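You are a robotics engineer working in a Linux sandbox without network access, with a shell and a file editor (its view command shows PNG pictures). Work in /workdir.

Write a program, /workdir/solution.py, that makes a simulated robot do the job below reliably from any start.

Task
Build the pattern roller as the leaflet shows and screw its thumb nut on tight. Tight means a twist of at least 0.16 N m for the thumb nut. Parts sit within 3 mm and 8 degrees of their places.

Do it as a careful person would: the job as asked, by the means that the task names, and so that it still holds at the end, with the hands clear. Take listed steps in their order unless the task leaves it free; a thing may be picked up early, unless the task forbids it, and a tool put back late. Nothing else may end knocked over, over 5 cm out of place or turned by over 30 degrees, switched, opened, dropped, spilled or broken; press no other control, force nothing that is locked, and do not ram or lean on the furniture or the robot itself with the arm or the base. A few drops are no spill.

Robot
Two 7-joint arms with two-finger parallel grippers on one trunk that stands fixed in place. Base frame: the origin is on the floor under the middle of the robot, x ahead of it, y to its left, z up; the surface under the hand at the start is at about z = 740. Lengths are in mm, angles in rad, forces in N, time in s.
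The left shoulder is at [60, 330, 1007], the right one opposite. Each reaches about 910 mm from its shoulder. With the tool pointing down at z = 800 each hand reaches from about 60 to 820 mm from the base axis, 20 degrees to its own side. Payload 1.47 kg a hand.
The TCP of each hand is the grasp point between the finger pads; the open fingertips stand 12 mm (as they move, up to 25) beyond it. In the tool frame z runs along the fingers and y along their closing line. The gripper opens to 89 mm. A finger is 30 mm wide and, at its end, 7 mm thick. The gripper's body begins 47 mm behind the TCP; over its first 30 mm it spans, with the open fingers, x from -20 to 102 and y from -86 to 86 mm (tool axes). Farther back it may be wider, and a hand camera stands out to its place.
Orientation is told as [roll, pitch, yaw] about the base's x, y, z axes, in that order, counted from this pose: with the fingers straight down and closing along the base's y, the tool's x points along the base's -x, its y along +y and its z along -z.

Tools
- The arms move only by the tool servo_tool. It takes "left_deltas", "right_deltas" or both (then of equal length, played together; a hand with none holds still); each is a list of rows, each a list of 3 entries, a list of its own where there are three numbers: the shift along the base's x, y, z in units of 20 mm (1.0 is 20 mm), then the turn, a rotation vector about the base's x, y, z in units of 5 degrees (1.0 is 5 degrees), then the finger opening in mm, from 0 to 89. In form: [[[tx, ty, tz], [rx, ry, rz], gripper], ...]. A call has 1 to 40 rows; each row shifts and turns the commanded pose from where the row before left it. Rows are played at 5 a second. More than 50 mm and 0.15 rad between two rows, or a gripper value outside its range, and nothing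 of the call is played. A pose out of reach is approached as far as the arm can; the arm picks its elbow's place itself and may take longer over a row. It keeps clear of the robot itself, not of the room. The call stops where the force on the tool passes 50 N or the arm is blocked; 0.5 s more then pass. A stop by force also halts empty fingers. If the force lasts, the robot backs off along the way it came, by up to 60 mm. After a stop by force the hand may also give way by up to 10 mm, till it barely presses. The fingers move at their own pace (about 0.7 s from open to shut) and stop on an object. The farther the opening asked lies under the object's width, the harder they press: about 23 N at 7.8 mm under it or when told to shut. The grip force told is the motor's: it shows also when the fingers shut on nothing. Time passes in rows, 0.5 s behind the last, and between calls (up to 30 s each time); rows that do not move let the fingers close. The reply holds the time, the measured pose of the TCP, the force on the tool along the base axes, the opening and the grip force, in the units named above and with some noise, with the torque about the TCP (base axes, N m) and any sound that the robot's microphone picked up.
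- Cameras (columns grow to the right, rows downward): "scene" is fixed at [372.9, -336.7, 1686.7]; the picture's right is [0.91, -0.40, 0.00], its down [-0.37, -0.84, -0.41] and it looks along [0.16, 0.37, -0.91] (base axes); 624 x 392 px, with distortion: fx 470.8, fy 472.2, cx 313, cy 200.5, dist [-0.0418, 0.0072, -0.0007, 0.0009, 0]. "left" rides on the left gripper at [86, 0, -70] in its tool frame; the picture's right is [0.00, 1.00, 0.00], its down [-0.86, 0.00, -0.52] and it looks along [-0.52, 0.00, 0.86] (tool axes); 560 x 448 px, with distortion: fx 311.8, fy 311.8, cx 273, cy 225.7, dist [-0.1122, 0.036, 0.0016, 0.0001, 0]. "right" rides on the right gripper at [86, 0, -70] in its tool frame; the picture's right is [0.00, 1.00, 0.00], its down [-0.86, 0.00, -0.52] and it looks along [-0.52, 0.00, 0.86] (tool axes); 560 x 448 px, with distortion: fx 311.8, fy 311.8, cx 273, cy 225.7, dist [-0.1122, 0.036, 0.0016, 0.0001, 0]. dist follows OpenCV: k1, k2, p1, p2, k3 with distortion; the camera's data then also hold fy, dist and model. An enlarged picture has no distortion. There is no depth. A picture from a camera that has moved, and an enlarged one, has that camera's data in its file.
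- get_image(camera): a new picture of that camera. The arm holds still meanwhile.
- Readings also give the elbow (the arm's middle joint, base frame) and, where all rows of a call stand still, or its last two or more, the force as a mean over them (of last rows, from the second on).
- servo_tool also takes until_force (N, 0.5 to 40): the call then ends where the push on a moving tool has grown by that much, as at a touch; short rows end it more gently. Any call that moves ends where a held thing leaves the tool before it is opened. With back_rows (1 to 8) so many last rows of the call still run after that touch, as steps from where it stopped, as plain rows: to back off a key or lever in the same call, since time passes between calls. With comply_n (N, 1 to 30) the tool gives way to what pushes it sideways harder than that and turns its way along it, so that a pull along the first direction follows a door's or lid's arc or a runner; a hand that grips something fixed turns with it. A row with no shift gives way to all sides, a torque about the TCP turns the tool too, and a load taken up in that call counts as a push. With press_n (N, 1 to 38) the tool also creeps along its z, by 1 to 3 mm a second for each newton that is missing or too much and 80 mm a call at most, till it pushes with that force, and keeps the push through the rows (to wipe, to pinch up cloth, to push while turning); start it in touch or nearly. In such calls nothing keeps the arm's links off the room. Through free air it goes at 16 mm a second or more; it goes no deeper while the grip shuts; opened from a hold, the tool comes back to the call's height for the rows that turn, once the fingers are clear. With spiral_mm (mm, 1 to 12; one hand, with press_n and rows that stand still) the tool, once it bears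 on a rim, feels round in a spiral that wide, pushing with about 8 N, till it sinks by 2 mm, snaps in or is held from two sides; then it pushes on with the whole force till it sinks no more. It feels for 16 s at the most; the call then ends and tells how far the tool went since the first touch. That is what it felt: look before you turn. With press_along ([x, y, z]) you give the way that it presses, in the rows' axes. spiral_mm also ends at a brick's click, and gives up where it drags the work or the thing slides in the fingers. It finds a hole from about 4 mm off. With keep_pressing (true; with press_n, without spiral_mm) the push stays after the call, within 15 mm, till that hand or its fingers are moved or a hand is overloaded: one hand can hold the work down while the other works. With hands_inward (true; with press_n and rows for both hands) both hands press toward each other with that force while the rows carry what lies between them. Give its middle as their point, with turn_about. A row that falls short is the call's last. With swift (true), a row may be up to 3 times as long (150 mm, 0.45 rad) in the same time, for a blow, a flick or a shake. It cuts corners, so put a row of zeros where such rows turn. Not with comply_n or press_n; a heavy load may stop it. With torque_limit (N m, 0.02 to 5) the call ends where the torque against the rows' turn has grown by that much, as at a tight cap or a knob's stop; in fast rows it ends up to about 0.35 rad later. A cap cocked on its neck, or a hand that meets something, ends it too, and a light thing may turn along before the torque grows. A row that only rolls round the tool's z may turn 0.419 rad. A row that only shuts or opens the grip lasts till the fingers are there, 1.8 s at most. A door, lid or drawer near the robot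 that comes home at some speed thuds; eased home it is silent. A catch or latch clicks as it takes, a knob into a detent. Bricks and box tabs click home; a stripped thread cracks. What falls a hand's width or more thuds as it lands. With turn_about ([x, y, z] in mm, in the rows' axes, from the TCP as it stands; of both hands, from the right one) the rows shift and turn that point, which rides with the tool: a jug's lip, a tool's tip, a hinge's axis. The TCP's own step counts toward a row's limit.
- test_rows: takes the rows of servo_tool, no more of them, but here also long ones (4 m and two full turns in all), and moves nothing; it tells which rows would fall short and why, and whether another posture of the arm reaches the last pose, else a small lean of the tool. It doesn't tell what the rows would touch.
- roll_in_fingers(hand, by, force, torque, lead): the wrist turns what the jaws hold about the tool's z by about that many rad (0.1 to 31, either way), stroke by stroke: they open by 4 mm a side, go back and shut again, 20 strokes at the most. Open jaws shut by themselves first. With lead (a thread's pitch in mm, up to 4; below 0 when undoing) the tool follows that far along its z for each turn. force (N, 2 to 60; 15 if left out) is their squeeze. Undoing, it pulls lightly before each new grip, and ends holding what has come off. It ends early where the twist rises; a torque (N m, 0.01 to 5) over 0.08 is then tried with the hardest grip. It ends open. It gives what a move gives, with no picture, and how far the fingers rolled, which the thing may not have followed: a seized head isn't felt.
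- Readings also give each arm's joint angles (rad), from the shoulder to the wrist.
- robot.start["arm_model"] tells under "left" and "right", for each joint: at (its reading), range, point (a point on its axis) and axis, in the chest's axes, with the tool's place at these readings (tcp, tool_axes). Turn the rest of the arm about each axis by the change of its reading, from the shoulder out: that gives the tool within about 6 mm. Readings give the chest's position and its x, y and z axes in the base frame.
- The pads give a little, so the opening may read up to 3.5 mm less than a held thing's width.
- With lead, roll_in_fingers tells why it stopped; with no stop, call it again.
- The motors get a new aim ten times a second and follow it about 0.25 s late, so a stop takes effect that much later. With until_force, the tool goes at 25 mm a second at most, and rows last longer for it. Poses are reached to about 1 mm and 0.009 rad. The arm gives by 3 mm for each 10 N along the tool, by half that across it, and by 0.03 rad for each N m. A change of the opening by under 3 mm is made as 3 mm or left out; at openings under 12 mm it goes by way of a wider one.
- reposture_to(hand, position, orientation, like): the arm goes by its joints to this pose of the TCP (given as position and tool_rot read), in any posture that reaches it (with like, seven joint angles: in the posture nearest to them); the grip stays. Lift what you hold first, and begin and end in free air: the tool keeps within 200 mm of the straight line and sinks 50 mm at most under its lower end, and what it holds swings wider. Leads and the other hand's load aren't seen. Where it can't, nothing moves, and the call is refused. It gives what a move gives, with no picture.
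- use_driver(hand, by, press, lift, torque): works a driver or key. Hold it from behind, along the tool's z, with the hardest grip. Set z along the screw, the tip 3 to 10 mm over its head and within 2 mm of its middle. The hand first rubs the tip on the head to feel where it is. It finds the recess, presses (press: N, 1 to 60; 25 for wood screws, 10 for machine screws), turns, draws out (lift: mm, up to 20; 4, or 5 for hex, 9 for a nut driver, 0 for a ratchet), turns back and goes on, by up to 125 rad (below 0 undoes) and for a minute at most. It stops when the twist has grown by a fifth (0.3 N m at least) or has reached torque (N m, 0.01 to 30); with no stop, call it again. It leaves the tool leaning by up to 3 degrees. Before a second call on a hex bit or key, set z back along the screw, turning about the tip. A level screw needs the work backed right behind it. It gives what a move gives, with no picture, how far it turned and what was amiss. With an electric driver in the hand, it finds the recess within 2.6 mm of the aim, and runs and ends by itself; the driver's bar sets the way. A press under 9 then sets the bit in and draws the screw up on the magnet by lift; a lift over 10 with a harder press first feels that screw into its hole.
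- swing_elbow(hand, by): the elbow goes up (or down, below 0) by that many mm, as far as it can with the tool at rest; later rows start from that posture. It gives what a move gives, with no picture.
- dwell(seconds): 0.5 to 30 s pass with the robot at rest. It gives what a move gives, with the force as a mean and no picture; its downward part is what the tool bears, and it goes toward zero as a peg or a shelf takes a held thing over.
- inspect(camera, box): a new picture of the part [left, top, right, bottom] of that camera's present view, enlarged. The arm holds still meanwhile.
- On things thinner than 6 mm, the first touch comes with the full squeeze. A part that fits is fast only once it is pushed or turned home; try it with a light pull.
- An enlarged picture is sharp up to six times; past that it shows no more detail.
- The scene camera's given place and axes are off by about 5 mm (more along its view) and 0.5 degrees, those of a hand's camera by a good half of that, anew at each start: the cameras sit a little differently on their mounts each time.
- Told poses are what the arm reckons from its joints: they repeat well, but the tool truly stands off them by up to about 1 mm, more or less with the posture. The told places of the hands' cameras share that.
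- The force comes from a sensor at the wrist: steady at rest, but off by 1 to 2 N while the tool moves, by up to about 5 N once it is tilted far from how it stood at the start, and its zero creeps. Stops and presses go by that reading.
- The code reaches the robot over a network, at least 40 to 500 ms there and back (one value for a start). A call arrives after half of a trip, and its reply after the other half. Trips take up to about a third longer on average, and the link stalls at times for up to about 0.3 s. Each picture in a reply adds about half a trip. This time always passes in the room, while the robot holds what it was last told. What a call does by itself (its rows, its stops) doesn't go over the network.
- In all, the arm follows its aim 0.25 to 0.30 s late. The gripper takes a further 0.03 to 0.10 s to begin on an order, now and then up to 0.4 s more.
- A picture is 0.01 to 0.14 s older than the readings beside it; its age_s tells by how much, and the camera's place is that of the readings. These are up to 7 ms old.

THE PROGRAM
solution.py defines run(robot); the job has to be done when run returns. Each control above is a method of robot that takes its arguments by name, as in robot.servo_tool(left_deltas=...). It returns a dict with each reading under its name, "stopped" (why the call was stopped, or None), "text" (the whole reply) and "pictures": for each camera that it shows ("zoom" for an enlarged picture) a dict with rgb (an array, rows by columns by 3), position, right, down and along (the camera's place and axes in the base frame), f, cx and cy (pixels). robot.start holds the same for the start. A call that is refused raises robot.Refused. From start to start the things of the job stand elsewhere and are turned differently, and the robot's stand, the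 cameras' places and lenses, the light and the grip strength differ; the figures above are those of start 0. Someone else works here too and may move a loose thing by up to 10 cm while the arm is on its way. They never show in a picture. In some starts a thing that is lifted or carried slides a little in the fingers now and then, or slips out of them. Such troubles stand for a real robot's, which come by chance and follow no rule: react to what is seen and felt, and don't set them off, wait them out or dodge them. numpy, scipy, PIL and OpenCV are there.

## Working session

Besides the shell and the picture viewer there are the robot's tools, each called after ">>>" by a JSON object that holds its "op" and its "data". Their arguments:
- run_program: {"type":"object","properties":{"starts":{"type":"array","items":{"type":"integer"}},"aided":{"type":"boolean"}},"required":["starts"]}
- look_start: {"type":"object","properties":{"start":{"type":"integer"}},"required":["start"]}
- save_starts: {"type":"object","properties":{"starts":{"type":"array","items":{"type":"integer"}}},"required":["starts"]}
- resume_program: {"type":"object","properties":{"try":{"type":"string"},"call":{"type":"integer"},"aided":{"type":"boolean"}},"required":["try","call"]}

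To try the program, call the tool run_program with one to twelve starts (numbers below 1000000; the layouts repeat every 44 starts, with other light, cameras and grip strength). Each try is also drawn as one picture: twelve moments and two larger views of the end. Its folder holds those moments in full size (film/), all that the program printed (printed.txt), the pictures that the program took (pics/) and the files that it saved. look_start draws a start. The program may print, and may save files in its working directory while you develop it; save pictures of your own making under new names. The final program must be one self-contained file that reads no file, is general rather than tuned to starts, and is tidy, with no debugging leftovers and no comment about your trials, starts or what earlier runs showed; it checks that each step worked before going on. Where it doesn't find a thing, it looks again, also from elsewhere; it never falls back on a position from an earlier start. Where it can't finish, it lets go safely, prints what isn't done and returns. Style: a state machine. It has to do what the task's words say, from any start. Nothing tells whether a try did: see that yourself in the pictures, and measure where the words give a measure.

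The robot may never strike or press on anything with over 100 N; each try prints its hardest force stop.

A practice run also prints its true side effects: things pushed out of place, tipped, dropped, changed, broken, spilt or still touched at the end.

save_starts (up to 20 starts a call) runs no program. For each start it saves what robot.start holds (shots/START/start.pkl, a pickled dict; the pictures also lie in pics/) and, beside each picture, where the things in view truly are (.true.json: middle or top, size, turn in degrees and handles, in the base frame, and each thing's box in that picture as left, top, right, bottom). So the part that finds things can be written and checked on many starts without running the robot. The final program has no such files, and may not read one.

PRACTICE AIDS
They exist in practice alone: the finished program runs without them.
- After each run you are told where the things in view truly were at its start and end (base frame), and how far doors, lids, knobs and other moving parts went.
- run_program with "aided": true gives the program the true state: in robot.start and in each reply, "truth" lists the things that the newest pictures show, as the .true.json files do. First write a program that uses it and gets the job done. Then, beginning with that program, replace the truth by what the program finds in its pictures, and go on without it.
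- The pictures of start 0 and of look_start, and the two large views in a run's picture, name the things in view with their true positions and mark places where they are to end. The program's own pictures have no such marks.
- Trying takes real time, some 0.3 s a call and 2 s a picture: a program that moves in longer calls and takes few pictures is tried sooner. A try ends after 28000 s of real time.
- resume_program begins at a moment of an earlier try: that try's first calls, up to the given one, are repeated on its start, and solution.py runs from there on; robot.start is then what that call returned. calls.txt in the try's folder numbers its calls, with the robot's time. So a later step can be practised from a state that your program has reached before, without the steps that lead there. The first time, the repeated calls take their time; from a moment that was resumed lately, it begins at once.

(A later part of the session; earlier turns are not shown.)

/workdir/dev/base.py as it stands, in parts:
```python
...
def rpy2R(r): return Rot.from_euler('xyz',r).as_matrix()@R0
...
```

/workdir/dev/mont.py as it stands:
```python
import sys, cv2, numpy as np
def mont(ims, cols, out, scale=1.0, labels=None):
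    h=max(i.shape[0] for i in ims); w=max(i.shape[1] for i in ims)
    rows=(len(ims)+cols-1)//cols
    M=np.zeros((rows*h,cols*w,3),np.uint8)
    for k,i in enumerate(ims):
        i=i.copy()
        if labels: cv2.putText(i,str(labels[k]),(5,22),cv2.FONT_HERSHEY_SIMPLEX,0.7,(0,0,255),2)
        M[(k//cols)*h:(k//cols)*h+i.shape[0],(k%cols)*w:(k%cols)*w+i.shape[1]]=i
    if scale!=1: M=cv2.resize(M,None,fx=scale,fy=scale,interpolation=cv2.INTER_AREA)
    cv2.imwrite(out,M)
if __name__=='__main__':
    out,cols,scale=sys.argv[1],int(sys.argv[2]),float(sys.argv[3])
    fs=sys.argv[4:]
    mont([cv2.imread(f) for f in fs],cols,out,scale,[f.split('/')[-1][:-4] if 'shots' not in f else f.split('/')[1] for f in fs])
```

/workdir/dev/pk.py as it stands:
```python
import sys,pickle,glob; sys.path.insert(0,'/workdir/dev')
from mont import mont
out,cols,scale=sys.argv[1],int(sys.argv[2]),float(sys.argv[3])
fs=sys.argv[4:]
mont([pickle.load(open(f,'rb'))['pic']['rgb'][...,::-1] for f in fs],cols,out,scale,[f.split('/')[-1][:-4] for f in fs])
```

>>> {"op": "run_program", "data": {"starts": [1,2,4,5,7,9,15,26,28,30,33,37], "aided": true}}

```text
start 1: the program ran to its end; ended at 40 s after 34 calls; force stops 0; side effects: none; picture: runs/009_start1/film.png
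truly, at the start (base frame, mm): roller core middle [448.0, 19.0, 752.0], turned 91.0 degrees; blue pattern ring middle [745.0, 54.0, 756.0], turned 51.0 degrees; wooden spacer middle [568.0, 20.0, 753.0], turned -123.0 degrees; black pattern ring middle [625.0, 160.0, 756.0], turned -90.0 degrees; wooden spacer middle [764.0, -254.0, 753.0], turned -121.0 degrees; orange pattern ring middle [625.0, -202.0, 756.0], turned -118.0 degrees; wooden spacer middle [548.0, -196.0, 753.0], turned 89.0 degrees; pink pattern ring middle [748.0, 140.0, 756.0], turned 62.0 degrees; end collar middle [638.0, 59.0, 753.0], turned 12.0 degrees; thumb nut middle [613.0, 223.0, 756.0], turned 31.0 degrees; grey work board middle [655.0, -50.0, 755.0], turned -90.0 degrees; pattern roller frame middle [667.0, -50.0, 807.0], turned -90.0 degrees
truly, at the end (base frame, mm): roller core middle [448.0, 19.0, 752.0], turned 91.0 degrees; blue pattern ring middle [745.0, 54.0, 756.0], turned 51.0 degrees; wooden spacer middle [568.0, 20.0, 753.0], turned -123.0 degrees; black pattern ring middle [625.0, 160.0, 756.0], turned -90.0 degrees; wooden spacer middle [764.0, -254.0, 753.0], turned -121.0 degrees; orange pattern ring middle [625.0, -202.0, 756.0], turned -118.0 degrees; wooden spacer middle [548.0, -196.0, 753.0], turned 89.0 degrees; pink pattern ring middle [748.0, 140.0, 756.0], turned 62.0 degrees; end collar middle [638.0, 59.0, 753.0], turned 12.0 degrees; thumb nut middle [613.0, 223.0, 756.0], turned 31.0 degrees; grey work board middle [655.0, -50.0, 755.0], turned -90.0 degrees; pattern roller frame middle [667.0, -50.0, 807.0], turned -90.0 degrees; leaflet middle [917.0, -70.0, 873.0], turned -93.0 degrees
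real 1798110730.0038364
5.9 left [446.9, 300.5, 962.7] [0.0, 0.384, 3.136] F [-0.2, -0.2, 0.1] T [0.04, -0.04, 0.02] gap 88.8 0.0 None []
5.9 right [447.0, -98.9, 963.6] [0.004, 0.389, -3.138] F [0.1, 0.0, 0.0] T [-0.01, 0.0, 0.02] gap 88.8 0.1 None []
['stopped', 'text', 'taken', 'truth', 'pictures']
11.0 left [635.7, 300.4, 963.1] [0.0, 0.384, 3.136] F [-0.1, -0.1, 0.2] T [0.02, 0.0, 0.02] gap 88.8 0.1 None []
11.0 right [635.8, -100.2, 962.8] [0.002, 0.384, -3.138] F [-0.1, 0.1, -0.1] T [-0.02, -0.02, 0.01] gap 88.8 0.0 None []
14.6 left [637.2, 98.6, 963.7] [0.0, 0.384, -3.138] F [-0.3, -0.2, 0.1] T [0.03, -0.04, 0.02] gap 88.8 0.1 None []
14.6 right [637.2, -299.9, 961.6] [0.002, 0.383, 3.14] F [0.0, 0.0, 0.0] T [0.0, 0.0, 0.01] gap 88.8 0.1 None []
17.9 left [446.7, 101.0, 962.2] [0.0, 0.384, -3.138] F [-0.3, -0.1, 0.3] T [0.01, -0.03, 0.01] gap 88.8 0.1 None []
17.9 right [446.6, -300.5, 963.7] [-0.007, 0.382, 3.138] F [0.2, -0.2, -0.8] T [0.02, 0.0, 0.04] gap 88.8 0.1 None []
real 1798110835.2062266

start 2: the program ran to its end; ended at 36 s after 36 calls; force stops 0; side effects: none; picture: runs/009_start2/film.png
truly, at the start (base frame, mm): roller core middle [484.0, -91.0, 799.0], turned -30.0 degrees; blue pattern ring middle [703.0, -39.0, 756.0], turned 74.0 degrees; wooden spacer middle [503.0, -197.0, 753.0], turned 165.0 degrees; black pattern ring middle [613.0, 223.0, 756.0], turned 85.0 degrees; wooden spacer middle [660.0, -160.0, 753.0], turned -90.0 degrees; orange pattern ring middle [583.0, -132.0, 756.0], turned 82.0 degrees; wooden spacer middle [509.0, 116.0, 753.0], turned -55.0 degrees; pink pattern ring middle [645.0, 118.0, 756.0], turned -17.0 degrees; end collar middle [710.0, 202.0, 753.0], turned -32.0 degrees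; thumb nut middle [455.0, 298.0, 749.0], turned -9.0 degrees; grey work board middle [605.0, 50.0, 755.0], turned -90.0 degrees; pattern roller frame middle [616.0, 50.0, 807.0], turned -90.0 degrees
truly, at the end (base frame, mm): roller core middle [484.0, -91.0, 799.0], turned -30.0 degrees; blue pattern ring middle [703.0, -39.0, 756.0], turned 74.0 degrees; wooden spacer middle [503.0, -197.0, 753.0], turned 165.0 degrees; black pattern ring middle [613.0, 223.0, 756.0], turned 85.0 degrees; wooden spacer middle [660.0, -160.0, 753.0], turned -90.0 degrees; orange pattern ring middle [583.0, -132.0, 756.0], turned 82.0 degrees; wooden spacer middle [509.0, 116.0, 753.0], turned -55.0 degrees; pink pattern ring middle [645.0, 118.0, 756.0], turned -17.0 degrees; end collar middle [710.0, 202.0, 753.0], turned -32.0 degrees; thumb nut middle [455.0, 298.0, 749.0], turned -9.0 degrees; grey work board middle [605.0, 50.0, 755.0], turned -90.0 degrees; pattern roller frame middle [616.0, 50.0, 807.0], turned -90.0 degrees; leaflet middle [881.0, 75.0, 873.0], turned -90.0 degrees
real 1798110806.5520236
5.1 left [446.3, 301.0, 963.2] [0.0, 0.388, 3.14] F [-0.6, 0.5, -0.6] T [-0.05, -0.12, -0.02] gap 88.7 0.0 None []
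5.1 right [445.9, -100.4, 963.0] [0.007, 0.38, -3.135] F [0.4, 0.2, 0.3] T [-0.01, 0.09, -0.02] gap 88.7 0.0 None []
['stopped', 'text', 'taken', 'truth', 'pictures']
9.2 left [635.8, 299.6, 962.8] [0.0, 0.384, 3.14] F [-0.5, 0.3, -0.8] T [-0.04, -0.11, -0.02] gap 88.7 0.0 None []
9.2 right [637.1, -100.2, 962.7] [0.0, 0.391, -3.136] F [-0.2, -0.1, 0.1] T [0.02, -0.02, 0.0] gap 88.7 0.1 None []
12.5 left [636.7, 100.8, 962.3] [-0.003, 0.382, -3.141] F [-0.3, 0.2, -0.7] T [-0.03, -0.08, -0.01] gap 88.7 0.1 None []
12.5 right [636.1, -300.0, 963.5] [-0.002, 0.384, 3.136] F [-0.4, -0.2, 0.3] T [0.02, -0.04, 0.0] gap 88.7 0.1 None []
14.7 left [446.1, 100.1, 963.5] [-0.002, 0.386, -3.141] F [-0.2, 0.3, -0.5] T [-0.05, -0.07, -0.02] gap 88.7 0.0 None []
14.7 right [446.7, -299.8, 962.1] [0.004, 0.382, -3.137] F [-0.1, -0.3, 0.4] T [0.03, 0.02, 0.01] gap 88.7 0.0 None []
real 1798110912.838292

start 4: the program crashed; ended at 39 s after 34 calls; force stops 0; side effects: none; picture: runs/009_start4/film.png
truly, at the start (base frame, mm): roller core middle [544.0, 304.0, 799.0], turned 154.0 degrees; blue pattern ring middle [698.0, -40.0, 756.0], turned -54.0 degrees; wooden spacer middle [537.0, 115.0, 753.0], turned -162.0 degrees; black pattern ring middle [644.0, 271.0, 756.0], turned -52.0 degrees; wooden spacer middle [791.0, -163.0, 753.0], turned 177.0 degrees; orange pattern ring middle [724.0, -171.0, 756.0], turned 143.0 degrees; wooden spacer middle [726.0, -257.0, 753.0], turned -127.0 degrees; pink pattern ring middle [740.0, 195.0, 756.0], turned 158.0 degrees; end collar middle [652.0, 179.0, 753.0], turned -69.0 degrees; thumb nut middle [507.0, 3.0, 751.0], turned 106.0 degrees; grey work board middle [655.0, 50.0, 755.0], turned -90.0 degrees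; pattern roller frame middle [667.0, 50.0, 807.0], turned -90.0 degrees
truly, at the end (base frame, mm): roller core middle [544.0, 304.0, 799.0], turned 154.0 degrees; blue pattern ring middle [698.0, -40.0, 756.0], turned -54.0 degrees; wooden spacer middle [537.0, 115.0, 753.0], turned -162.0 degrees; black pattern ring middle [644.0, 271.0, 756.0], turned -52.0 degrees; wooden spacer middle [791.0, -163.0, 753.0], turned 177.0 degrees; orange pattern ring middle [724.0, -171.0, 756.0], turned 143.0 degrees; wooden spacer middle [726.0, -257.0, 753.0], turned -127.0 degrees; pink pattern ring middle [740.0, 195.0, 756.0], turned 158.0 degrees; end collar middle [652.0, 179.0, 753.0], turned -69.0 degrees; thumb nut middle [507.0, 3.0, 751.0], turned 106.0 degrees; grey work board middle [655.0, 50.0, 755.0], turned -90.0 degrees; pattern roller frame middle [667.0, 50.0, 807.0], turned -90.0 degrees
the arm can: row 1 (row 1: joint 2, 7 at its end (1 is at the shoulder); short by 13.0 mm and 0.14 rad)']
['stopped', 'text', 'taken', 'truth', 'pictures']
12.5 left [418.5, 283.2, 995.1] [-0.044, 0.039, 1.422] F [0.1, 0.0, 0.3] T [-0.01, 0.02, 0.0] gap 88.8 0.2 None ['right hand out of reach, approached as far as the arm can: row 1 (row 1: joint 2, 7 at its end (1 is at the shoulder); short by 20.0 mm and 0.14 rad)']
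12.5 right [400.5, -279.5, 1000.0] [-0.002, -0.003, -1.114] F [0.0, 0.0, 0.3] T [0.01, -0.01, 0.0] gap 88.8 0.0 None ['right hand out of reach, approached as far as the arm can: row 1 (row 1: joint 2, 7 at its end (1 is at the shoulder); short by 20.0 mm and 0.14 rad)']
14.9 left [433.3, 270.4, 992.9] [-0.059, 0.061, 1.539] F [-0.3, 0.1, 0.2] T [-0.01, -0.04, 0.01] gap 88.8 0.1 None ['right hand out of reach, approached as far as the arm can: row 1 (row 1: joint 2, 7 at its end (1 is at the shoulder); short by 16.0 mm and 0.14 rad)']
14.9 right [400.4, -279.3, 1000.1] [-0.002, -0.003, -1.114] F [0.0, 0.0, 0.3] T [0.0, 0.01, 0.01] gap 88.8 0.0 None ['right hand out of reach, approached as far as the arm can: row 1 (row 1: joint 2, 7 at its end (1 is at the shoulder); short by 16.0 mm and 0.14 rad)']
17.3 left [433.5, 259.0, 991.8] [-0.071, 0.079, 1.641] F [-0.2, 0.3, 0.8] T [-0.04, 0.01, 0.0] gap 88.8 0.0 None ['right hand out of reach, approached as far as the arm can: row 1 (row 1: joint 2, 7 at its end (1 is at the shoulder); short by 4.0 mm and 0.14 rad)']
17.3 right [400.4, -279.5, 1000.1] [-0.002, -0.003, -1.114] F [-0.3, 0.0, 0.4] T [0.01, -0.04, 0.01] gap 88.8 0.1 None ['right hand out of reach, approached as far as the arm can: row 1 (row 1: joint 2, 7 at its end (1 is at the shoulder); short by 4.0 mm and 0.14 rad)']
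Traceback (most recent call last):
  File "solution.py", line 110, in run
    shot(b,h,ax-[0,0,40],70,'axle_high')
    ~~~~^^^^^^^^^^^^^^^^^^^^^^^^^^^^^^^^
  File "solution.py", line 57, in shot
    o=b.r.inspect(camera=h,box=[int(v) for v in box]); pic=o['pictures']['zoom']
Refused: 1772 is not a number from 0 to 560

start 5: the program ran to its end; ended at 33 s after 38 calls; force stops 0; side effects: none; picture: runs/009_start5/film.png
truly, at the start (base frame, mm): roller core middle [549.0, -102.0, 799.0], turned 158.0 degrees; blue pattern ring middle [622.0, -99.0, 756.0], turned -66.0 degrees; wooden spacer middle [646.0, -186.0, 753.0], turned 77.0 degrees; black pattern ring middle [625.0, 260.0, 756.0], turned -90.0 degrees; wooden spacer middle [679.0, 159.0, 753.0], turned 54.0 degrees; orange pattern ring middle [776.0, -113.0, 756.0], turned -16.0 degrees; wooden spacer middle [507.0, 35.0, 750.0], turned 159.0 degrees; pink pattern ring middle [765.0, 158.0, 756.0], turned 162.0 degrees; end collar middle [752.0, 244.0, 753.0], turned -114.0 degrees; thumb nut middle [524.0, 134.0, 756.0], turned 150.0 degrees; grey work board middle [655.0, 50.0, 755.0], turned -90.0 degrees; pattern roller frame middle [666.0, 50.0, 807.0], turned -90.0 degrees
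truly, at the end (base frame, mm): roller core middle [549.0, -102.0, 799.0], turned 158.0 degrees; blue pattern ring middle [622.0, -99.0, 756.0], turned -66.0 degrees; wooden spacer middle [646.0, -186.0, 753.0], turned 77.0 degrees; black pattern ring middle [625.0, 260.0, 756.0], turned -90.0 degrees; wooden spacer middle [679.0, 159.0, 753.0], turned 54.0 degrees; orange pattern ring middle [776.0, -113.0, 756.0], turned -16.0 degrees; wooden spacer middle [507.0, 35.0, 750.0], turned 159.0 degrees; pink pattern ring middle [765.0, 158.0, 756.0], turned 162.0 degrees; end collar middle [752.0, 244.0, 753.0], turned -114.0 degrees; thumb nut middle [524.0, 134.0, 756.0], turned 150.0 degrees; grey work board middle [655.0, 50.0, 755.0], turned -90.0 degrees; pattern roller frame middle [666.0, 50.0, 807.0], turned -90.0 degrees; leaflet middle [926.0, 64.0, 873.0], turned -90.0 degrees
real 1798110728.2834296
5.0 left [445.6, 300.3, 963.3] [-0.004, 0.383, 3.138] F [0.2, -0.2, 0.4] T [0.03, 0.04, 0.01] gap 88.8 0.0 None []
5.0 right [446.2, -99.0, 962.1] [0.007, 0.387, -3.138] F [-0.1, 0.7, -0.2] T [-0.06, -0.03, -0.02] gap 88.8 0.1 None []
['stopped', 'text', 'taken', 'truth', 'pictures']
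7.7 left [636.8, 299.8, 962.9] [-0.003, 0.384, 3.138] F [0.2, -0.1, 0.1] T [0.02, 0.04, 0.0] gap 88.8 0.1 None []
7.7 right [636.0, -100.0, 963.9] [-0.004, 0.391, -3.14] F [0.1, -0.2, 0.1] T [0.03, 0.01, 0.01] gap 88.8 0.0 None []
10.2 left [635.6, 99.7, 962.8] [-0.003, 0.383, 3.138] F [0.2, 0.0, 0.1] T [-0.01, 0.02, -0.01] gap 88.8 0.0 None []
10.2 right [637.1, -297.8, 962.4] [0.0, 0.377, 3.14] F [0.0, 0.1, 0.2] T [-0.01, 0.01, 0.0] gap 88.8 0.2 None []
12.5 left [448.6, 100.1, 962.8] [0.002, 0.387, -3.142] F [-0.2, 0.0, 0.2] T [0.0, -0.02, 0.0] gap 88.8 0.1 None []
12.5 right [446.7, -301.7, 963.9] [-0.002, 0.384, 3.138] F [0.2, 0.0, -0.2] T [0.01, 0.01, 0.0] gap 88.8 0.0 None []
real 1798110832.1277134

start 7: the program ran to its end; ended at 33 s after 36 calls; force stops 0; side effects: none; picture: runs/009_start7/film.png
truly, at the start (base frame, mm): roller core middle [528.0, 289.0, 799.0], turned -65.0 degrees; blue pattern ring middle [669.0, -87.0, 756.0], turned -75.0 degrees; wooden spacer middle [482.0, 126.0, 753.0], turned -64.0 degrees; black pattern ring middle [575.0, 210.0, 756.0], turned -90.0 degrees; wooden spacer middle [709.0, -166.0, 753.0], turned -132.0 degrees; orange pattern ring middle [575.0, -220.0, 756.0], turned -90.0 degrees; wooden spacer middle [479.0, -253.0, 753.0], turned -100.0 degrees; pink pattern ring middle [722.0, 90.0, 756.0], turned 180.0 degrees; end collar middle [598.0, 140.0, 753.0], turned 2.0 degrees; thumb nut middle [455.0, 11.0, 749.0], turned 60.0 degrees; grey work board middle [605.0, 0.0, 755.0], turned -90.0 degrees; pattern roller frame middle [617.0, 0.0, 807.0], turned -90.0 degrees
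truly, at the end (base frame, mm): roller core middle [528.0, 289.0, 799.0], turned -65.0 degrees; blue pattern ring middle [669.0, -87.0, 756.0], turned -75.0 degrees; wooden spacer middle [482.0, 126.0, 753.0], turned -64.0 degrees; black pattern ring middle [575.0, 210.0, 756.0], turned -90.0 degrees; wooden spacer middle [709.0, -166.0, 753.0], turned -132.0 degrees; orange pattern ring middle [575.0, -220.0, 756.0], turned -90.0 degrees; wooden spacer middle [479.0, -253.0, 753.0], turned -100.0 degrees; pink pattern ring middle [722.0, 90.0, 756.0], turned 180.0 degrees; end collar middle [598.0, 140.0, 753.0], turned 2.0 degrees; thumb nut middle [455.0, 11.0, 749.0], turned 60.0 degrees; grey work board middle [605.0, 0.0, 755.0], turned -90.0 degrees; pattern roller frame middle [617.0, 0.0, 807.0], turned -90.0 degrees; leaflet middle [874.0, -26.0, 873.0], turned -88.0 degrees
real 1798110872.2520015
5.2 left [445.9, 300.5, 963.4] [0.004, 0.384, 3.141] F [-0.4, 0.7, 0.9] T [-0.11, -0.04, -0.03] gap 88.7 0.0 None []
5.2 right [446.2, -100.1, 963.8] [0.007, 0.382, -3.135] F [0.2, 1.2, -0.4] T [-0.16, 0.0, -0.06] gap 88.7 0.0 None []
['stopped', 'text', 'taken', 'truth', 'pictures']
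7.9 left [636.7, 299.4, 962.5] [-0.004, 0.386, 3.138] F [-0.2, 0.7, 1.0] T [-0.11, 0.0, -0.03] gap 88.7 0.1 None []
7.9 right [637.2, -100.9, 962.6] [-0.002, 0.384, 3.14] F [0.3, 0.7, -0.5] T [-0.09, 0.01, -0.05] gap 88.7 0.1 None []
10.7 left [637.2, 102.8, 963.3] [-0.004, 0.387, 3.138] F [-0.4, 0.6, 0.7] T [-0.1, -0.02, -0.04] gap 88.7 0.1 None []
10.7 right [636.0, -297.8, 963.4] [-0.002, 0.386, 3.14] F [0.2, 0.3, -0.5] T [-0.05, -0.01, -0.02] gap 88.7 0.1 None []
13.4 left [445.6, 97.8, 962.7] [0.005, 0.383, -3.14] F [-0.2, 0.6, 0.7] T [-0.11, -0.01, -0.03] gap 88.7 0.0 None []
13.4 right [446.9, -301.2, 964.0] [-0.002, 0.386, 3.14] F [0.3, 0.5, -0.2] T [-0.07, 0.03, -0.03] gap 88.7 0.1 None []
real 1798110963.0064213

start 9: the program ran to its end; ended at 36 s after 34 calls; force stops 0; side effects: none; picture: runs/009_start9/film.png
truly, at the start (base frame, mm): roller core middle [544.0, -59.0, 799.0], turned -160.0 degrees; blue pattern ring middle [758.0, -169.0, 756.0], turned 1.0 degrees; wooden spacer middle [598.0, -107.0, 753.0], turned 89.0 degrees; black pattern ring middle [625.0, 260.0, 756.0], turned -90.0 degrees; wooden spacer middle [669.0, 175.0, 753.0], turned -169.0 degrees; orange pattern ring middle [625.0, -170.0, 756.0], turned -90.0 degrees; wooden spacer middle [561.0, -189.0, 753.0], turned -115.0 degrees; pink pattern ring middle [771.0, 148.0, 756.0], turned -147.0 degrees; end collar middle [754.0, 270.0, 753.0], turned -68.0 degrees; thumb nut middle [530.0, 215.0, 756.0], turned 67.0 degrees; grey work board middle [655.0, 50.0, 755.0], turned -90.0 degrees; pattern roller frame middle [666.0, 50.0, 807.0], turned -90.0 degrees
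truly, at the end (base frame, mm): roller core middle [544.0, -59.0, 799.0], turned -160.0 degrees; blue pattern ring middle [758.0, -169.0, 756.0], turned 1.0 degrees; wooden spacer middle [598.0, -107.0, 753.0], turned 89.0 degrees; black pattern ring middle [625.0, 260.0, 756.0], turned -90.0 degrees; wooden spacer middle [669.0, 175.0, 753.0], turned -169.0 degrees; orange pattern ring middle [625.0, -170.0, 756.0], turned -90.0 degrees; wooden spacer middle [561.0, -189.0, 753.0], turned -115.0 degrees; pink pattern ring middle [771.0, 148.0, 756.0], turned -147.0 degrees; end collar middle [754.0, 270.0, 753.0], turned -68.0 degrees; thumb nut middle [530.0, 215.0, 756.0], turned 67.0 degrees; grey work board middle [655.0, 50.0, 755.0], turned -90.0 degrees; pattern roller frame middle [666.0, 50.0, 807.0], turned -90.0 degrees; leaflet middle [930.0, 47.0, 873.0], turned -90.0 degrees
real 1798110878.1284056
6.6 left [446.2, 300.9, 963.4] [0.005, 0.386, 3.136] F [-0.3, -0.6, -0.2] T [0.08, -0.05, 0.03] gap 88.9 0.0 None []
6.6 right [446.3, -100.7, 962.3] [0.0, 0.382, -3.133] F [0.2, -0.2, 0.5] T [0.03, 0.04, 0.0] gap 88.9 0.1 None []
['stopped', 'text', 'taken', 'truth', 'pictures']
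10.5 left [636.7, 300.5, 964.7] [0.0, 0.387, -3.14] F [0.3, 0.2, -0.1] T [-0.03, 0.02, -0.01] gap 88.9 0.0 None []
10.5 right [635.0, -98.5, 963.6] [0.0, 0.388, -3.14] F [0.2, -0.2, 0.1] T [0.04, 0.02, 0.0] gap 88.9 0.0 None []
13.6 left [637.3, 100.2, 961.0] [-0.002, 0.386, -3.14] F [-0.2, -0.1, 0.0] T [0.01, -0.03, 0.01] gap 88.9 0.1 None []
13.6 right [635.6, -300.0, 963.1] [0.0, 0.386, 3.137] F [-0.1, -0.3, 0.2] T [0.04, -0.01, 0.01] gap 88.9 0.0 None []
16.4 left [446.9, 99.9, 962.7] [-0.002, 0.38, -3.141] F [-0.4, 0.1, -0.6] T [0.0, -0.08, 0.0] gap 88.9 0.1 None []
16.4 right [448.6, -300.6, 962.7] [-0.002, 0.381, -3.14] F [-0.1, 0.0, 0.6] T [-0.01, 0.0, -0.02] gap 88.9 0.1 None []
real 1798110968.4650092

start 15: the program ran to its end; ended at 47 s after 38 calls; force stops 0; side effects: none; picture: runs/009_start15/film.png
truly, at the start (base frame, mm): roller core middle [548.0, -9.0, 799.0], turned 164.0 degrees; blue pattern ring middle [656.0, -86.0, 756.0], turned -90.0 degrees; wooden spacer middle [583.0, -212.0, 753.0], turned 129.0 degrees; black pattern ring middle [665.0, 172.0, 756.0], turned -103.0 degrees; wooden spacer middle [743.0, -61.0, 753.0], turned 87.0 degrees; orange pattern ring middle [656.0, -174.0, 756.0], turned -76.0 degrees; wooden spacer middle [462.0, -26.0, 752.0], turned -124.0 degrees; pink pattern ring middle [577.0, 189.0, 756.0], turned -100.0 degrees; end collar middle [684.0, 263.0, 753.0], turned -45.0 degrees; thumb nut middle [503.0, -116.0, 756.0], turned -141.0 degrees; grey work board middle [605.0, 50.0, 755.0], turned -90.0 degrees; pattern roller frame middle [616.0, 50.0, 807.0], turned -90.0 degrees
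truly, at the end (base frame, mm): roller core middle [548.0, -9.0, 799.0], turned 164.0 degrees; blue pattern ring middle [656.0, -86.0, 756.0], turned -90.0 degrees; wooden spacer middle [583.0, -212.0, 753.0], turned 129.0 degrees; black pattern ring middle [665.0, 172.0, 756.0], turned -103.0 degrees; wooden spacer middle [743.0, -61.0, 753.0], turned 87.0 degrees; orange pattern ring middle [656.0, -174.0, 756.0], turned -76.0 degrees; wooden spacer middle [462.0, -26.0, 752.0], turned -124.0 degrees; pink pattern ring middle [577.0, 189.0, 756.0], turned -100.0 degrees; end collar middle [684.0, 263.0, 753.0], turned -45.0 degrees; thumb nut middle [503.0, -116.0, 756.0], turned -141.0 degrees; grey work board middle [605.0, 50.0, 755.0], turned -90.0 degrees; pattern roller frame middle [616.0, 50.0, 807.0], turned -90.0 degrees; leaflet middle [876.0, 26.0, 873.0], turned -89.0 degrees
real 1798110726.9787302
6.5 left [446.0, 299.6, 963.2] [-0.009, 0.386, 3.136] F [-0.3, -0.2, -0.5] T [0.03, -0.07, 0.01] gap 88.9 0.1 None []
6.5 right [446.5, -99.6, 963.3] [0.002, 0.384, -3.138] F [-0.2, 0.0, 0.1] T [0.0, -0.04, 0.0] gap 88.9 0.2 None []
['stopped', 'text', 'taken', 'truth', 'pictures']
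12.6 left [636.8, 299.5, 962.8] [0.0, 0.382, 3.14] F [0.2, -0.2, -0.8] T [0.01, -0.02, 0.0] gap 88.9 0.1 None []
12.6 right [636.9, -100.5, 962.8] [0.004, 0.382, -3.138] F [0.1, -0.2, -0.1] T [0.04, 0.0, 0.01] gap 88.9 0.1 None []
16.4 left [636.1, 100.3, 962.8] [0.0, 0.386, -3.139] F [-0.2, -0.3, -0.6] T [0.04, -0.05, 0.01] gap 88.9 0.0 None []
16.4 right [636.1, -299.8, 962.8] [-0.007, 0.387, 3.133] F [-0.1, -0.3, 0.1] T [0.04, -0.02, 0.01] gap 88.9 0.1 None []
19.7 left [445.7, 100.3, 962.5] [0.0, 0.388, -3.141] F [0.3, -0.5, -0.2] T [0.06, 0.01, 0.02] gap 88.9 0.1 None []
19.7 right [446.2, -299.8, 963.1] [0.002, 0.386, -3.138] F [0.2, -0.4, 0.0] T [0.04, 0.02, 0.02] gap 88.9 0.0 None []
real 1798110855.039438

start 26: the program ran to its end; ended at 36 s after 36 calls; force stops 0; side effects: none; picture: runs/009_start26/film.png
truly, at the start (base frame, mm): roller core middle [531.0, 94.0, 799.0], turned -25.0 degrees; blue pattern ring middle [585.0, -123.0, 756.0], turned -126.0 degrees; wooden spacer middle [704.0, -295.0, 753.0], turned 140.0 degrees; black pattern ring middle [613.0, 130.0, 756.0], turned -163.0 degrees; wooden spacer middle [682.0, -220.0, 753.0], turned 141.0 degrees; orange pattern ring middle [575.0, -220.0, 756.0], turned -90.0 degrees; wooden spacer middle [482.0, -79.0, 753.0], turned 87.0 degrees; pink pattern ring middle [693.0, 118.0, 756.0], turned 115.0 degrees; end collar middle [724.0, 214.0, 753.0], turned -134.0 degrees; thumb nut middle [458.0, -4.0, 752.0], turned 58.0 degrees; grey work board middle [605.0, 0.0, 755.0], turned -90.0 degrees; pattern roller frame middle [617.0, 0.0, 807.0], turned -90.0 degrees
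truly, at the end (base frame, mm): roller core middle [531.0, 94.0, 799.0], turned -25.0 degrees; blue pattern ring middle [585.0, -123.0, 756.0], turned -126.0 degrees; black pattern ring middle [613.0, 130.0, 756.0], turned -163.0 degrees; orange pattern ring middle [575.0, -220.0, 756.0], turned -90.0 degrees; wooden spacer middle [482.0, -79.0, 753.0], turned 87.0 degrees; pink pattern ring middle [693.0, 118.0, 756.0], turned 115.0 degrees; end collar middle [724.0, 214.0, 753.0], turned -134.0 degrees; thumb nut middle [458.0, -4.0, 752.0], turned 58.0 degrees; grey work board middle [605.0, 0.0, 755.0], turned -90.0 degrees; pattern roller frame middle [617.0, 0.0, 807.0], turned -90.0 degrees; leaflet middle [872.0, -4.0, 873.0], turned -92.0 degrees
real 1798110800.8057253
5.7 left [446.8, 299.8, 963.6] [-0.007, 0.386, 3.134] F [0.1, -0.3, 0.2] T [0.02, 0.03, 0.0] gap 88.8 0.1 None []
5.7 right [446.9, -99.5, 963.2] [0.005, 0.389, -3.14] F [-0.5, 0.5, 0.0] T [-0.06, -0.1, -0.02] gap 88.8 0.0 None []
['stopped', 'text', 'taken', 'truth', 'pictures']
9.8 left [636.1, 300.0, 963.2] [0.005, 0.384, -3.138] F [0.1, 0.2, 0.2] T [-0.03, 0.01, -0.02] gap 88.8 0.1 None []
9.8 right [635.4, -99.3, 963.1] [-0.002, 0.382, 3.141] F [-0.7, 0.3, -0.1] T [-0.03, -0.1, -0.01] gap 88.8 0.1 None []
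12.8 left [637.0, 101.4, 962.1] [0.006, 0.384, -3.136] F [0.2, 0.1, 0.2] T [-0.01, 0.03, -0.02] gap 88.8 0.1 None []
12.8 right [636.6, -299.7, 963.0] [-0.002, 0.384, -3.14] F [-0.1, 0.3, 0.1] T [-0.04, 0.0, -0.01] gap 88.8 0.1 None []
15.7 left [447.0, 98.2, 963.3] [-0.002, 0.386, 3.137] F [0.3, -0.1, 0.1] T [-0.01, 0.03, -0.01] gap 88.8 0.1 None []
15.7 right [448.1, -300.6, 962.6] [-0.002, 0.384, -3.14] F [-0.7, 0.4, -0.2] T [-0.05, -0.09, -0.02] gap 88.8 0.1 None []
real 1798110914.2301378

start 28: the program ran to its end; ended at 37 s after 38 calls; force stops 0; side effects: none; picture: runs/009_start28/film.png
truly, at the start (base frame, mm): roller core middle [523.0, -60.0, 799.0], turned 108.0 degrees; blue pattern ring middle [669.0, -210.0, 756.0], turned 24.0 degrees; wooden spacer middle [578.0, -185.0, 753.0], turned -124.0 degrees; black pattern ring middle [631.0, 129.0, 756.0], turned 13.0 degrees; wooden spacer middle [784.0, -252.0, 753.0], turned 127.0 degrees; orange pattern ring middle [625.0, -320.0, 756.0], turned -90.0 degrees; wooden spacer middle [661.0, -412.0, 753.0], turned -135.0 degrees; pink pattern ring middle [756.0, -27.0, 756.0], turned -18.0 degrees; end collar middle [641.0, 26.0, 753.0], turned -97.0 degrees; thumb nut middle [532.0, 152.0, 756.0], turned 37.0 degrees; grey work board middle [655.0, -100.0, 755.0], turned -90.0 degrees; pattern roller frame middle [667.0, -100.0, 807.0], turned -90.0 degrees
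truly, at the end (base frame, mm): roller core middle [523.0, -60.0, 799.0], turned 108.0 degrees; blue pattern ring middle [669.0, -210.0, 756.0], turned 24.0 degrees; wooden spacer middle [578.0, -185.0, 753.0], turned -124.0 degrees; black pattern ring middle [631.0, 129.0, 756.0], turned 13.0 degrees; wooden spacer middle [784.0, -252.0, 753.0], turned 127.0 degrees; orange pattern ring middle [625.0, -320.0, 756.0], turned -90.0 degrees; pink pattern ring middle [756.0, -27.0, 756.0], turned -18.0 degrees; end collar middle [641.0, 26.0, 753.0], turned -97.0 degrees; thumb nut middle [532.0, 152.0, 756.0], turned 37.0 degrees; grey work board middle [655.0, -100.0, 755.0], turned -90.0 degrees; pattern roller frame middle [667.0, -100.0, 807.0], turned -90.0 degrees; leaflet middle [922.0, -76.0, 873.0], turned -89.0 degrees
real 1798110729.819095
5.5 left [446.7, 299.6, 963.2] [-0.007, 0.382, 3.138] F [-0.1, 0.1, 0.3] T [0.0, -0.01, 0.03] gap 88.9 0.0 None []
5.5 right [446.5, -101.0, 963.9] [0.009, 0.38, -3.142] F [-0.6, -0.1, -0.9] T [0.01, -0.14, 0.01] gap 88.9 0.1 None []
['stopped', 'text', 'taken', 'truth', 'pictures']
8.8 left [635.3, 300.5, 962.5] [0.0, 0.387, 3.142] F [0.3, 0.2, 0.4] T [-0.02, 0.05, 0.01] gap 88.9 0.2 None []
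8.8 right [635.6, -98.9, 962.2] [-0.005, 0.387, -3.134] F [0.0, 0.0, -1.0] T [-0.01, -0.06, 0.0] gap 88.9 0.1 None []
11.6 left [637.7, 102.3, 962.9] [0.0, 0.387, 3.142] F [0.2, 0.3, -0.1] T [-0.04, 0.01, 0.01] gap 88.9 0.1 None []
11.6 right [637.3, -297.8, 962.1] [-0.003, 0.387, 3.134] F [-0.2, -0.3, -0.6] T [0.03, -0.07, 0.02] gap 88.9 0.1 None []
14.1 left [447.1, 97.2, 963.2] [0.0, 0.384, 3.141] F [0.1, 0.1, 0.4] T [-0.01, 0.03, 0.02] gap 88.9 0.0 None []
14.1 right [446.8, -301.7, 963.0] [0.002, 0.382, -3.138] F [-0.2, 0.1, -0.8] T [-0.02, -0.07, -0.02] gap 88.9 0.2 None []
real 1798110841.573191

start 30: the program ran to its end; ended at 36 s after 36 calls; force stops 0; side effects: none; picture: runs/009_start30/film.png
truly, at the start (base frame, mm): roller core middle [528.0, 197.0, 799.0], turned -51.0 degrees; blue pattern ring middle [730.0, -113.0, 756.0], turned 94.0 degrees; wooden spacer middle [682.0, -317.0, 753.0], turned 88.0 degrees; black pattern ring middle [579.0, 128.0, 756.0], turned 95.0 degrees; wooden spacer middle [584.0, -131.0, 753.0], turned -127.0 degrees; orange pattern ring middle [706.0, -214.0, 756.0], turned 19.0 degrees; wooden spacer middle [466.0, 20.0, 753.0], turned -16.0 degrees; pink pattern ring middle [702.0, 36.0, 756.0], turned 2.0 degrees; end collar middle [734.0, 150.0, 753.0], turned -88.0 degrees; thumb nut middle [451.0, -40.0, 753.0], turned -82.0 degrees; grey work board middle [605.0, -50.0, 755.0], turned -90.0 degrees; pattern roller frame middle [617.0, -50.0, 807.0], turned -90.0 degrees
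truly, at the end (base frame, mm): roller core middle [528.0, 197.0, 799.0], turned -51.0 degrees; blue pattern ring middle [730.0, -113.0, 756.0], turned 94.0 degrees; wooden spacer middle [682.0, -317.0, 753.0], turned 88.0 degrees; black pattern ring middle [579.0, 128.0, 756.0], turned 95.0 degrees; wooden spacer middle [584.0, -131.0, 753.0], turned -127.0 degrees; orange pattern ring middle [706.0, -214.0, 756.0], turned 19.0 degrees; wooden spacer middle [466.0, 20.0, 753.0], turned -16.0 degrees; pink pattern ring middle [702.0, 36.0, 756.0], turned 2.0 degrees; end collar middle [734.0, 150.0, 753.0], turned -88.0 degrees; thumb nut middle [451.0, -40.0, 753.0], turned -82.0 degrees; grey work board middle [605.0, -50.0, 755.0], turned -90.0 degrees; pattern roller frame middle [617.0, -50.0, 807.0], turned -90.0 degrees; leaflet middle [882.0, -65.0, 873.0], turned -90.0 degrees
real 1798110875.601937
5.2 left [446.6, 300.0, 963.9] [-0.002, 0.384, -3.138] F [0.5, 0.1, -0.5] T [0.0, 0.01, 0.02] gap 88.8 0.1 None []
5.2 right [446.6, -100.2, 962.8] [0.005, 0.38, -3.135] F [0.4, -0.2, 0.1] T [0.03, 0.05, 0.01] gap 88.8 0.0 None []
['stopped', 'text', 'taken', 'truth', 'pictures']
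9.4 left [636.1, 300.2, 962.7] [-0.002, 0.389, 3.135] F [-0.2, -0.1, 0.5] T [0.03, 0.01, 0.02] gap 88.8 0.1 None []
9.4 right [635.2, -99.4, 964.2] [-0.003, 0.393, -3.142] F [0.3, -0.4, 0.2] T [0.06, 0.05, 0.02] gap 88.8 0.1 None []
12.6 left [636.9, 101.4, 961.4] [0.0, 0.377, 3.14] F [-0.2, 0.1, 0.3] T [0.0, 0.0, 0.01] gap 88.8 0.0 None []
12.6 right [637.1, -299.9, 962.4] [0.0, 0.381, -3.142] F [-0.1, -0.1, 0.2] T [0.02, 0.0, 0.01] gap 88.8 0.0 None []
15.6 left [447.2, 98.9, 964.5] [0.002, 0.386, -3.135] F [0.1, 0.4, 0.1] T [-0.03, 0.02, -0.01] gap 88.8 0.1 None []
15.6 right [446.2, -300.1, 962.2] [0.0, 0.387, -3.14] F [0.3, -0.2, 0.2] T [0.03, 0.05, 0.01] gap 88.8 0.0 None []
real 1798110968.6666512

start 33: the program ran to its end; ended at 54 s after 42 calls; force stops 0; side effects: none; picture: runs/009_start33/film.png
truly, at the start (base frame, mm): roller core middle [550.0, -158.0, 799.0], turned -55.0 degrees; blue pattern ring middle [703.0, -149.0, 756.0], turned -115.0 degrees; wooden spacer middle [510.0, 145.0, 751.0], turned 178.0 degrees; black pattern ring middle [625.0, 210.0, 756.0], turned -90.0 degrees; wooden spacer middle [789.0, -137.0, 753.0], turned -39.0 degrees; orange pattern ring middle [619.0, -148.0, 756.0], turned 71.0 degrees; wooden spacer middle [635.0, -313.0, 752.0], turned -35.0 degrees; pink pattern ring middle [732.0, 133.0, 756.0], turned 83.0 degrees; end collar middle [715.0, 220.0, 753.0], turned -90.0 degrees; thumb nut middle [547.0, 54.0, 756.0], turned 73.0 degrees; grey work board middle [655.0, 0.0, 755.0], turned -90.0 degrees; pattern roller frame middle [667.0, 0.0, 807.0], turned -90.0 degrees
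truly, at the end (base frame, mm): roller core middle [550.0, -158.0, 799.0], turned -55.0 degrees; blue pattern ring middle [703.0, -149.0, 756.0], turned -115.0 degrees; wooden spacer middle [510.0, 145.0, 751.0], turned 178.0 degrees; black pattern ring middle [625.0, 210.0, 756.0], turned -90.0 degrees; wooden spacer middle [789.0, -137.0, 753.0], turned -39.0 degrees; orange pattern ring middle [619.0, -148.0, 756.0], turned 71.0 degrees; wooden spacer middle [635.0, -313.0, 752.0], turned -35.0 degrees; pink pattern ring middle [732.0, 133.0, 756.0], turned 83.0 degrees; end collar middle [715.0, 220.0, 753.0], turned -90.0 degrees; thumb nut middle [547.0, 54.0, 756.0], turned 73.0 degrees; grey work board middle [655.0, 0.0, 755.0], turned -90.0 degrees; pattern roller frame middle [667.0, 0.0, 807.0], turned -90.0 degrees; leaflet middle [920.0, 0.0, 873.0], turned -90.0 degrees
real 1798110804.5451453
7.7 left [447.2, 299.8, 962.8] [0.0, 0.386, -3.14] F [-0.2, -0.1, -0.1] T [0.0, -0.01, -0.02] gap 88.8 0.2 None []
7.7 right [446.9, -100.5, 963.2] [0.0, 0.382, 3.135] F [0.0, -0.3, -0.1] T [0.04, -0.02, 0.02] gap 88.8 0.2 None []
['stopped', 'text', 'taken', 'truth', 'pictures']
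13.6 left [635.4, 300.4, 962.9] [0.0, 0.388, -3.142] F [0.0, 0.0, 0.0] T [0.0, 0.03, -0.03] gap 88.8 0.0 None []
13.6 right [636.2, -99.9, 962.3] [0.003, 0.387, -3.136] F [-0.1, 0.0, -0.3] T [0.0, -0.03, 0.01] gap 88.8 0.0 None []
17.6 left [637.8, 101.2, 962.9] [-0.002, 0.377, -3.14] F [-0.1, 0.0, 0.0] T [0.0, 0.01, -0.03] gap 88.8 0.1 None []
17.6 right [636.6, -298.3, 962.8] [-0.004, 0.389, 3.14] F [0.0, 0.1, -0.3] T [0.0, -0.02, 0.01] gap 88.8 0.1 None []
21.2 left [447.1, 98.1, 963.9] [0.0, 0.384, 3.138] F [0.0, -0.4, -0.2] T [0.05, 0.02, -0.01] gap 88.8 0.1 None []
21.2 right [446.8, -300.7, 963.8] [-0.004, 0.382, 3.14] F [0.1, -0.3, -0.1] T [0.06, 0.01, 0.01] gap 88.8 0.1 None []
real 1798110940.1076276

start 37: the program ran to its end; ended at 29 s after 38 calls; force stops 0; side effects: none; picture: runs/009_start37/film.png
truly, at the start (base frame, mm): roller core middle [481.0, -91.0, 799.0], turned -83.0 degrees; blue pattern ring middle [650.0, -81.0, 756.0], turned -168.0 degrees; wooden spacer middle [528.0, 57.0, 753.0], turned 34.0 degrees; black pattern ring middle [581.0, 168.0, 756.0], turned 72.0 degrees; wooden spacer middle [718.0, -117.0, 753.0], turned 111.0 degrees; orange pattern ring middle [575.0, -220.0, 756.0], turned -90.0 degrees; wooden spacer middle [460.0, -237.0, 752.0], turned 77.0 degrees; pink pattern ring middle [696.0, 122.0, 756.0], turned -91.0 degrees; end collar middle [688.0, 219.0, 753.0], turned 145.0 degrees; thumb nut middle [558.0, 264.0, 756.0], turned -172.0 degrees; grey work board middle [605.0, 0.0, 755.0], turned -90.0 degrees; pattern roller frame middle [617.0, 0.0, 807.0], turned -90.0 degrees
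truly, at the end (base frame, mm): roller core middle [481.0, -91.0, 799.0], turned -83.0 degrees; blue pattern ring middle [650.0, -81.0, 756.0], turned -168.0 degrees; wooden spacer middle [528.0, 57.0, 753.0], turned 34.0 degrees; black pattern ring middle [581.0, 168.0, 756.0], turned 72.0 degrees; orange pattern ring middle [575.0, -220.0, 756.0], turned -90.0 degrees; wooden spacer middle [460.0, -237.0, 752.0], turned 77.0 degrees; pink pattern ring middle [696.0, 122.0, 756.0], turned -91.0 degrees; end collar middle [688.0, 219.0, 753.0], turned 145.0 degrees; thumb nut middle [558.0, 264.0, 756.0], turned -172.0 degrees; grey work board middle [605.0, 0.0, 755.0], turned -90.0 degrees; pattern roller frame middle [617.0, 0.0, 807.0], turned -90.0 degrees; leaflet middle [868.0, -20.0, 873.0], turned -89.0 degrees
real 1798110809.0365205
5.2 left [400.3, 280.0, 999.9] [-0.003, -0.005, 1.103] F [0.1, 0.1, -0.2] T [-0.02, 0.01, 0.0] gap 88.8 0.0 None ['left hand out of reach, approached as far as the arm can: row 1 (row 1: joint 2, 7 at its end (1 is at the shoulder); short by 4.0 mm and 0.14 rad)']
5.2 right [402.3, -268.2, 997.3] [0.021, 0.017, -1.311] F [0.0, 0.1, 0.0] T [-0.02, 0.0, 0.0] gap 88.8 0.0 None ['left hand out of reach, approached as far as the arm can: row 1 (row 1: joint 2, 7 at its end (1 is at the shoulder); short by 4.0 mm and 0.14 rad)']
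['stopped', 'text', 'taken', 'truth', 'pictures']
7.5 left [400.3, 279.9, 999.9] [-0.003, -0.005, 1.103] F [0.0, 0.1, -0.1] T [-0.02, 0.01, 0.0] gap 88.8 0.0 None ['left hand out of reach, approached as far as the arm can: row 1 (row 1: joint 2, 7 at its end (1 is at the shoulder); short by 16.0 mm and 0.14 rad)']
7.5 right [418.9, -256.6, 995.0] [0.038, 0.033, -1.43] F [0.1, -0.4, 0.5] T [0.04, 0.01, 0.01] gap 88.8 0.1 None ['left hand out of reach, approached as far as the arm can: row 1 (row 1: joint 2, 7 at its end (1 is at the shoulder); short by 16.0 mm and 0.14 rad)']
8.9 left [400.3, 280.0, 999.9] [-0.003, -0.005, 1.103] F [0.1, 0.3, -0.2] T [-0.04, 0.02, 0.0] gap 88.8 0.1 None ['left hand out of reach, approached as far as the arm can: row 1 (row 1: joint 2, 7 at its end (1 is at the shoulder); short by 20.0 mm and 0.14 rad)']
8.9 right [433.2, -259.8, 992.4] [0.061, 0.059, -1.536] F [-0.1, -0.1, 0.1] T [0.01, -0.02, 0.02] gap 88.8 0.0 None ['left hand out of reach, approached as far as the arm can: row 1 (row 1: joint 2, 7 at its end (1 is at the shoulder); short by 20.0 mm and 0.14 rad)']
10.3 left [400.3, 280.0, 999.9] [-0.003, -0.005, 1.103] F [-0.1, 0.2, -0.2] T [-0.04, -0.02, 0.0] gap 88.8 0.2 None ['left hand out of reach, approached as far as the arm can: row 1 (row 1: joint 2, 7 at its end (1 is at the shoulder); short by 13.0 mm and 0.14 rad)']
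10.3 right [434.0, -261.7, 991.1] [0.075, 0.08, -1.644] F [0.2, 0.1, 0.0] T [-0.03, 0.04, 0.0] gap 88.8 0.1 None ['left hand out of reach, approached as far as the arm can: row 1 (row 1: joint 2, 7 at its end (1 is at the shoulder); short by 13.0 mm and 0.14 rad)']
real 1798110917.3083754
```

```bash
cd /workdir; for d in runs/0{09,1?,2?}_start*; do echo $d $(ls -l --time-style=full-iso $d/*.pkl | awk '{print $7}' | sort | sed -n '1p;$p' | cut -c1-8) $(grep -c reach $d/printed.txt); done
```

```text
runs/009_start1 11:12:21 11:13:55 0
runs/009_start15 11:12:18 11:14:15 0
runs/009_start2 11:13:38 11:15:12 0
runs/009_start26 11:13:31 11:15:14 0
runs/009_start28 11:12:20 11:14:01 0
runs/009_start30 11:14:47 11:16:08 0
runs/009_start33 11:13:40 11:15:40 0
runs/009_start37 11:13:43 11:15:17 8
runs/009_start4 11:14:54 11:16:08 8
runs/009_start5 11:12:18 11:13:52 0
runs/009_start7 11:14:44 11:16:03 0
runs/009_start9 11:14:51 11:16:08 0
runs/01?_start*
runs/02?_start*ls: cannot access 'runs/01?_start*/*.pkl': No such file or directory
grep: runs/01?_start*/printed.txt: No such file or directory
ls: cannot access 'runs/02?_start*/*.pkl': No such file or directory
grep: runs/02?_start*/printed.txt: No such file or directory
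```

```bash
cd /workdir && python3 - <<'E'
import pickle,numpy as np
for s in (0,1,3,4,10,21,28,29,35,37,38):
    d=pickle.load(open(f'shots/{s}/start.pkl','rb'))
    print(s,d['left_position'][1],d['left_joint angles'],d['right_position'][1],d['right_joint angles'])
fs=set()
for s in range(48):
    d=pickle.load(open(f'shots/{s}/start.pkl','rb'))
    for h in ('left','right'):
        c=d['pictures'][h]; fs.add((c['f'],c['cx'],c['cy'],tuple(c['dist']),c['rgb'].shape))
print(len(fs)); print(sorted(fs)[:3], sorted(fs)[-2:])
import sys; sys.path.insert(0,'dev')
from base import *
for s in range(0,48,6):
    d=pickle.load(open(f'shots/{s}/start.pkl','rb')); h='left'; c=d['pictures'][h]; R=rpy2R(d[h+'_tool_rot'])
    print((R.T@(c['position']-d[h+'_position'])).round(1), (R.T@c['along']).round(3),(R.T@c['right']).round(3), d['chest position'])
E
python3 dev/pk.py view/m1.png 4 0.8 runs/009_start{7,9,33}/0{01,09,10,12}_survey.pkl
```

```text
0 109.4 [1.056, -0.34, -0.368, 2.033, -0.122, 1.429, -2.417] -178.7 [1.049, -0.567, -0.4, 2.121, -0.209, 1.55, -2.431]
1 111.9 [0.476, -0.113, 0.033, 1.936, 0.003, 1.319, -2.634] -219.8 [1.372, -0.607, -0.768, 2.058, -0.407, 1.55, -2.431]
3 247.8 [0.606, -0.48, -0.271, 2.103, -0.124, 1.504, -2.768] -575.4 [-0.85, -0.264, 0.162, 1.944, 0.042, 1.457, 2.443]
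4 188.2 [1.236, -0.426, -0.728, 2.18, -0.291, 1.297, -2.51] -659.2 [-0.599, 0.131, -0.101, 1.742, 0.014, 1.271, 2.438]
10 92.6 [0.871, -0.276, -0.199, 1.993, -0.054, 1.419, -2.454] -410.6 [-1.065, -0.368, 0.709, 1.986, 0.239, 1.445, 2.721]
21 606.3 [-0.927, -0.26, 0.141, 1.925, 0.037, 1.475, 2.349] -196.2 [1.414, -0.527, -0.81, 2.042, -0.375, 1.487, -2.431]
28 46.1 [0.567, -0.147, 0.131, 1.827, 0.019, 1.459, -2.445] -288.6 [1.091, -0.552, -0.761, 2.143, -0.374, 1.428, -2.677]
29 28.0 [0.571, -0.108, 0.159, 1.855, 0.017, 1.393, -2.416] -441.4 [-1.196, -0.389, 0.785, 2.149, 0.284, 1.286, 2.611]
35 673.0 [-0.497, 0.131, -0.248, 1.676, 0.033, 1.339, 2.391] -235.5 [-1.218, 0.463, 1.637, 1.902, -0.48, 1.304, -2.578]
37 663.2 [-0.469, 0.141, -0.258, 1.52, 0.037, 1.485, 2.414] -174.4 [1.471, -0.463, -0.876, 2.082, -0.36, 1.381, -2.421]
38 31.1 [0.431, 0.084, 0.218, 1.834, -0.019, 1.225, -2.487] -421.2 [-1.145, -0.351, 0.791, 2.066, 0.253, 1.333, 2.695]
1
[(311.8, 273.0, 225.7, (np.float64(-0.1122), np.float64(0.036), np.float64(0.0016), np.float64(0.0001), np.float64(0.0)), (448, 560, 3))] [(311.8, 273.0, 225.7, (np.float64(-0.1122), np.float64(0.036), np.float64(0.0016), np.float64(0.0001), np.float64(0.0)), (448, 560, 3))]
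[ 86.9  -0.9 -70.3] [-0.516 -0.     0.856] [0.001 1.    0.001] [-0.2, -0.2, 1007.1]
[ 86.5   1.  -70.3] [-0.517 -0.     0.856] [-0.001  1.    -0.001] [-0.1, 0.0, 1006.9]
[ 85.7  -1.  -70.2] [-0.516  0.001  0.857] [ 0.001  1.    -0.   ] [-0.0, -0.2, 1007.1]
[ 86.4  -0.7 -70.2] [-0.516 -0.002  0.856] [0.    1.    0.002] [-0.2, -0.1, 1006.9]
[ 86.    1.  -70.2] [-0.518 -0.001  0.856] [-0.002  1.    -0.   ] [-0.0, 0.2, 1007.2]
[ 85.7   0.9 -70.1] [-0.518 -0.001  0.856] [-0.001  1.     0.   ] [-0.0, -0.0, 1007.0]
[ 86.6   0.9 -70.2] [-0.518  0.001  0.855] [0.002 1.    0.001] [0.0, 0.2, 1007.1]
[ 87.    0.7 -69.4] [-0.517  0.001  0.856] [ 0.002  1.    -0.   ] [-0.2, 0.1, 1007.2]
```

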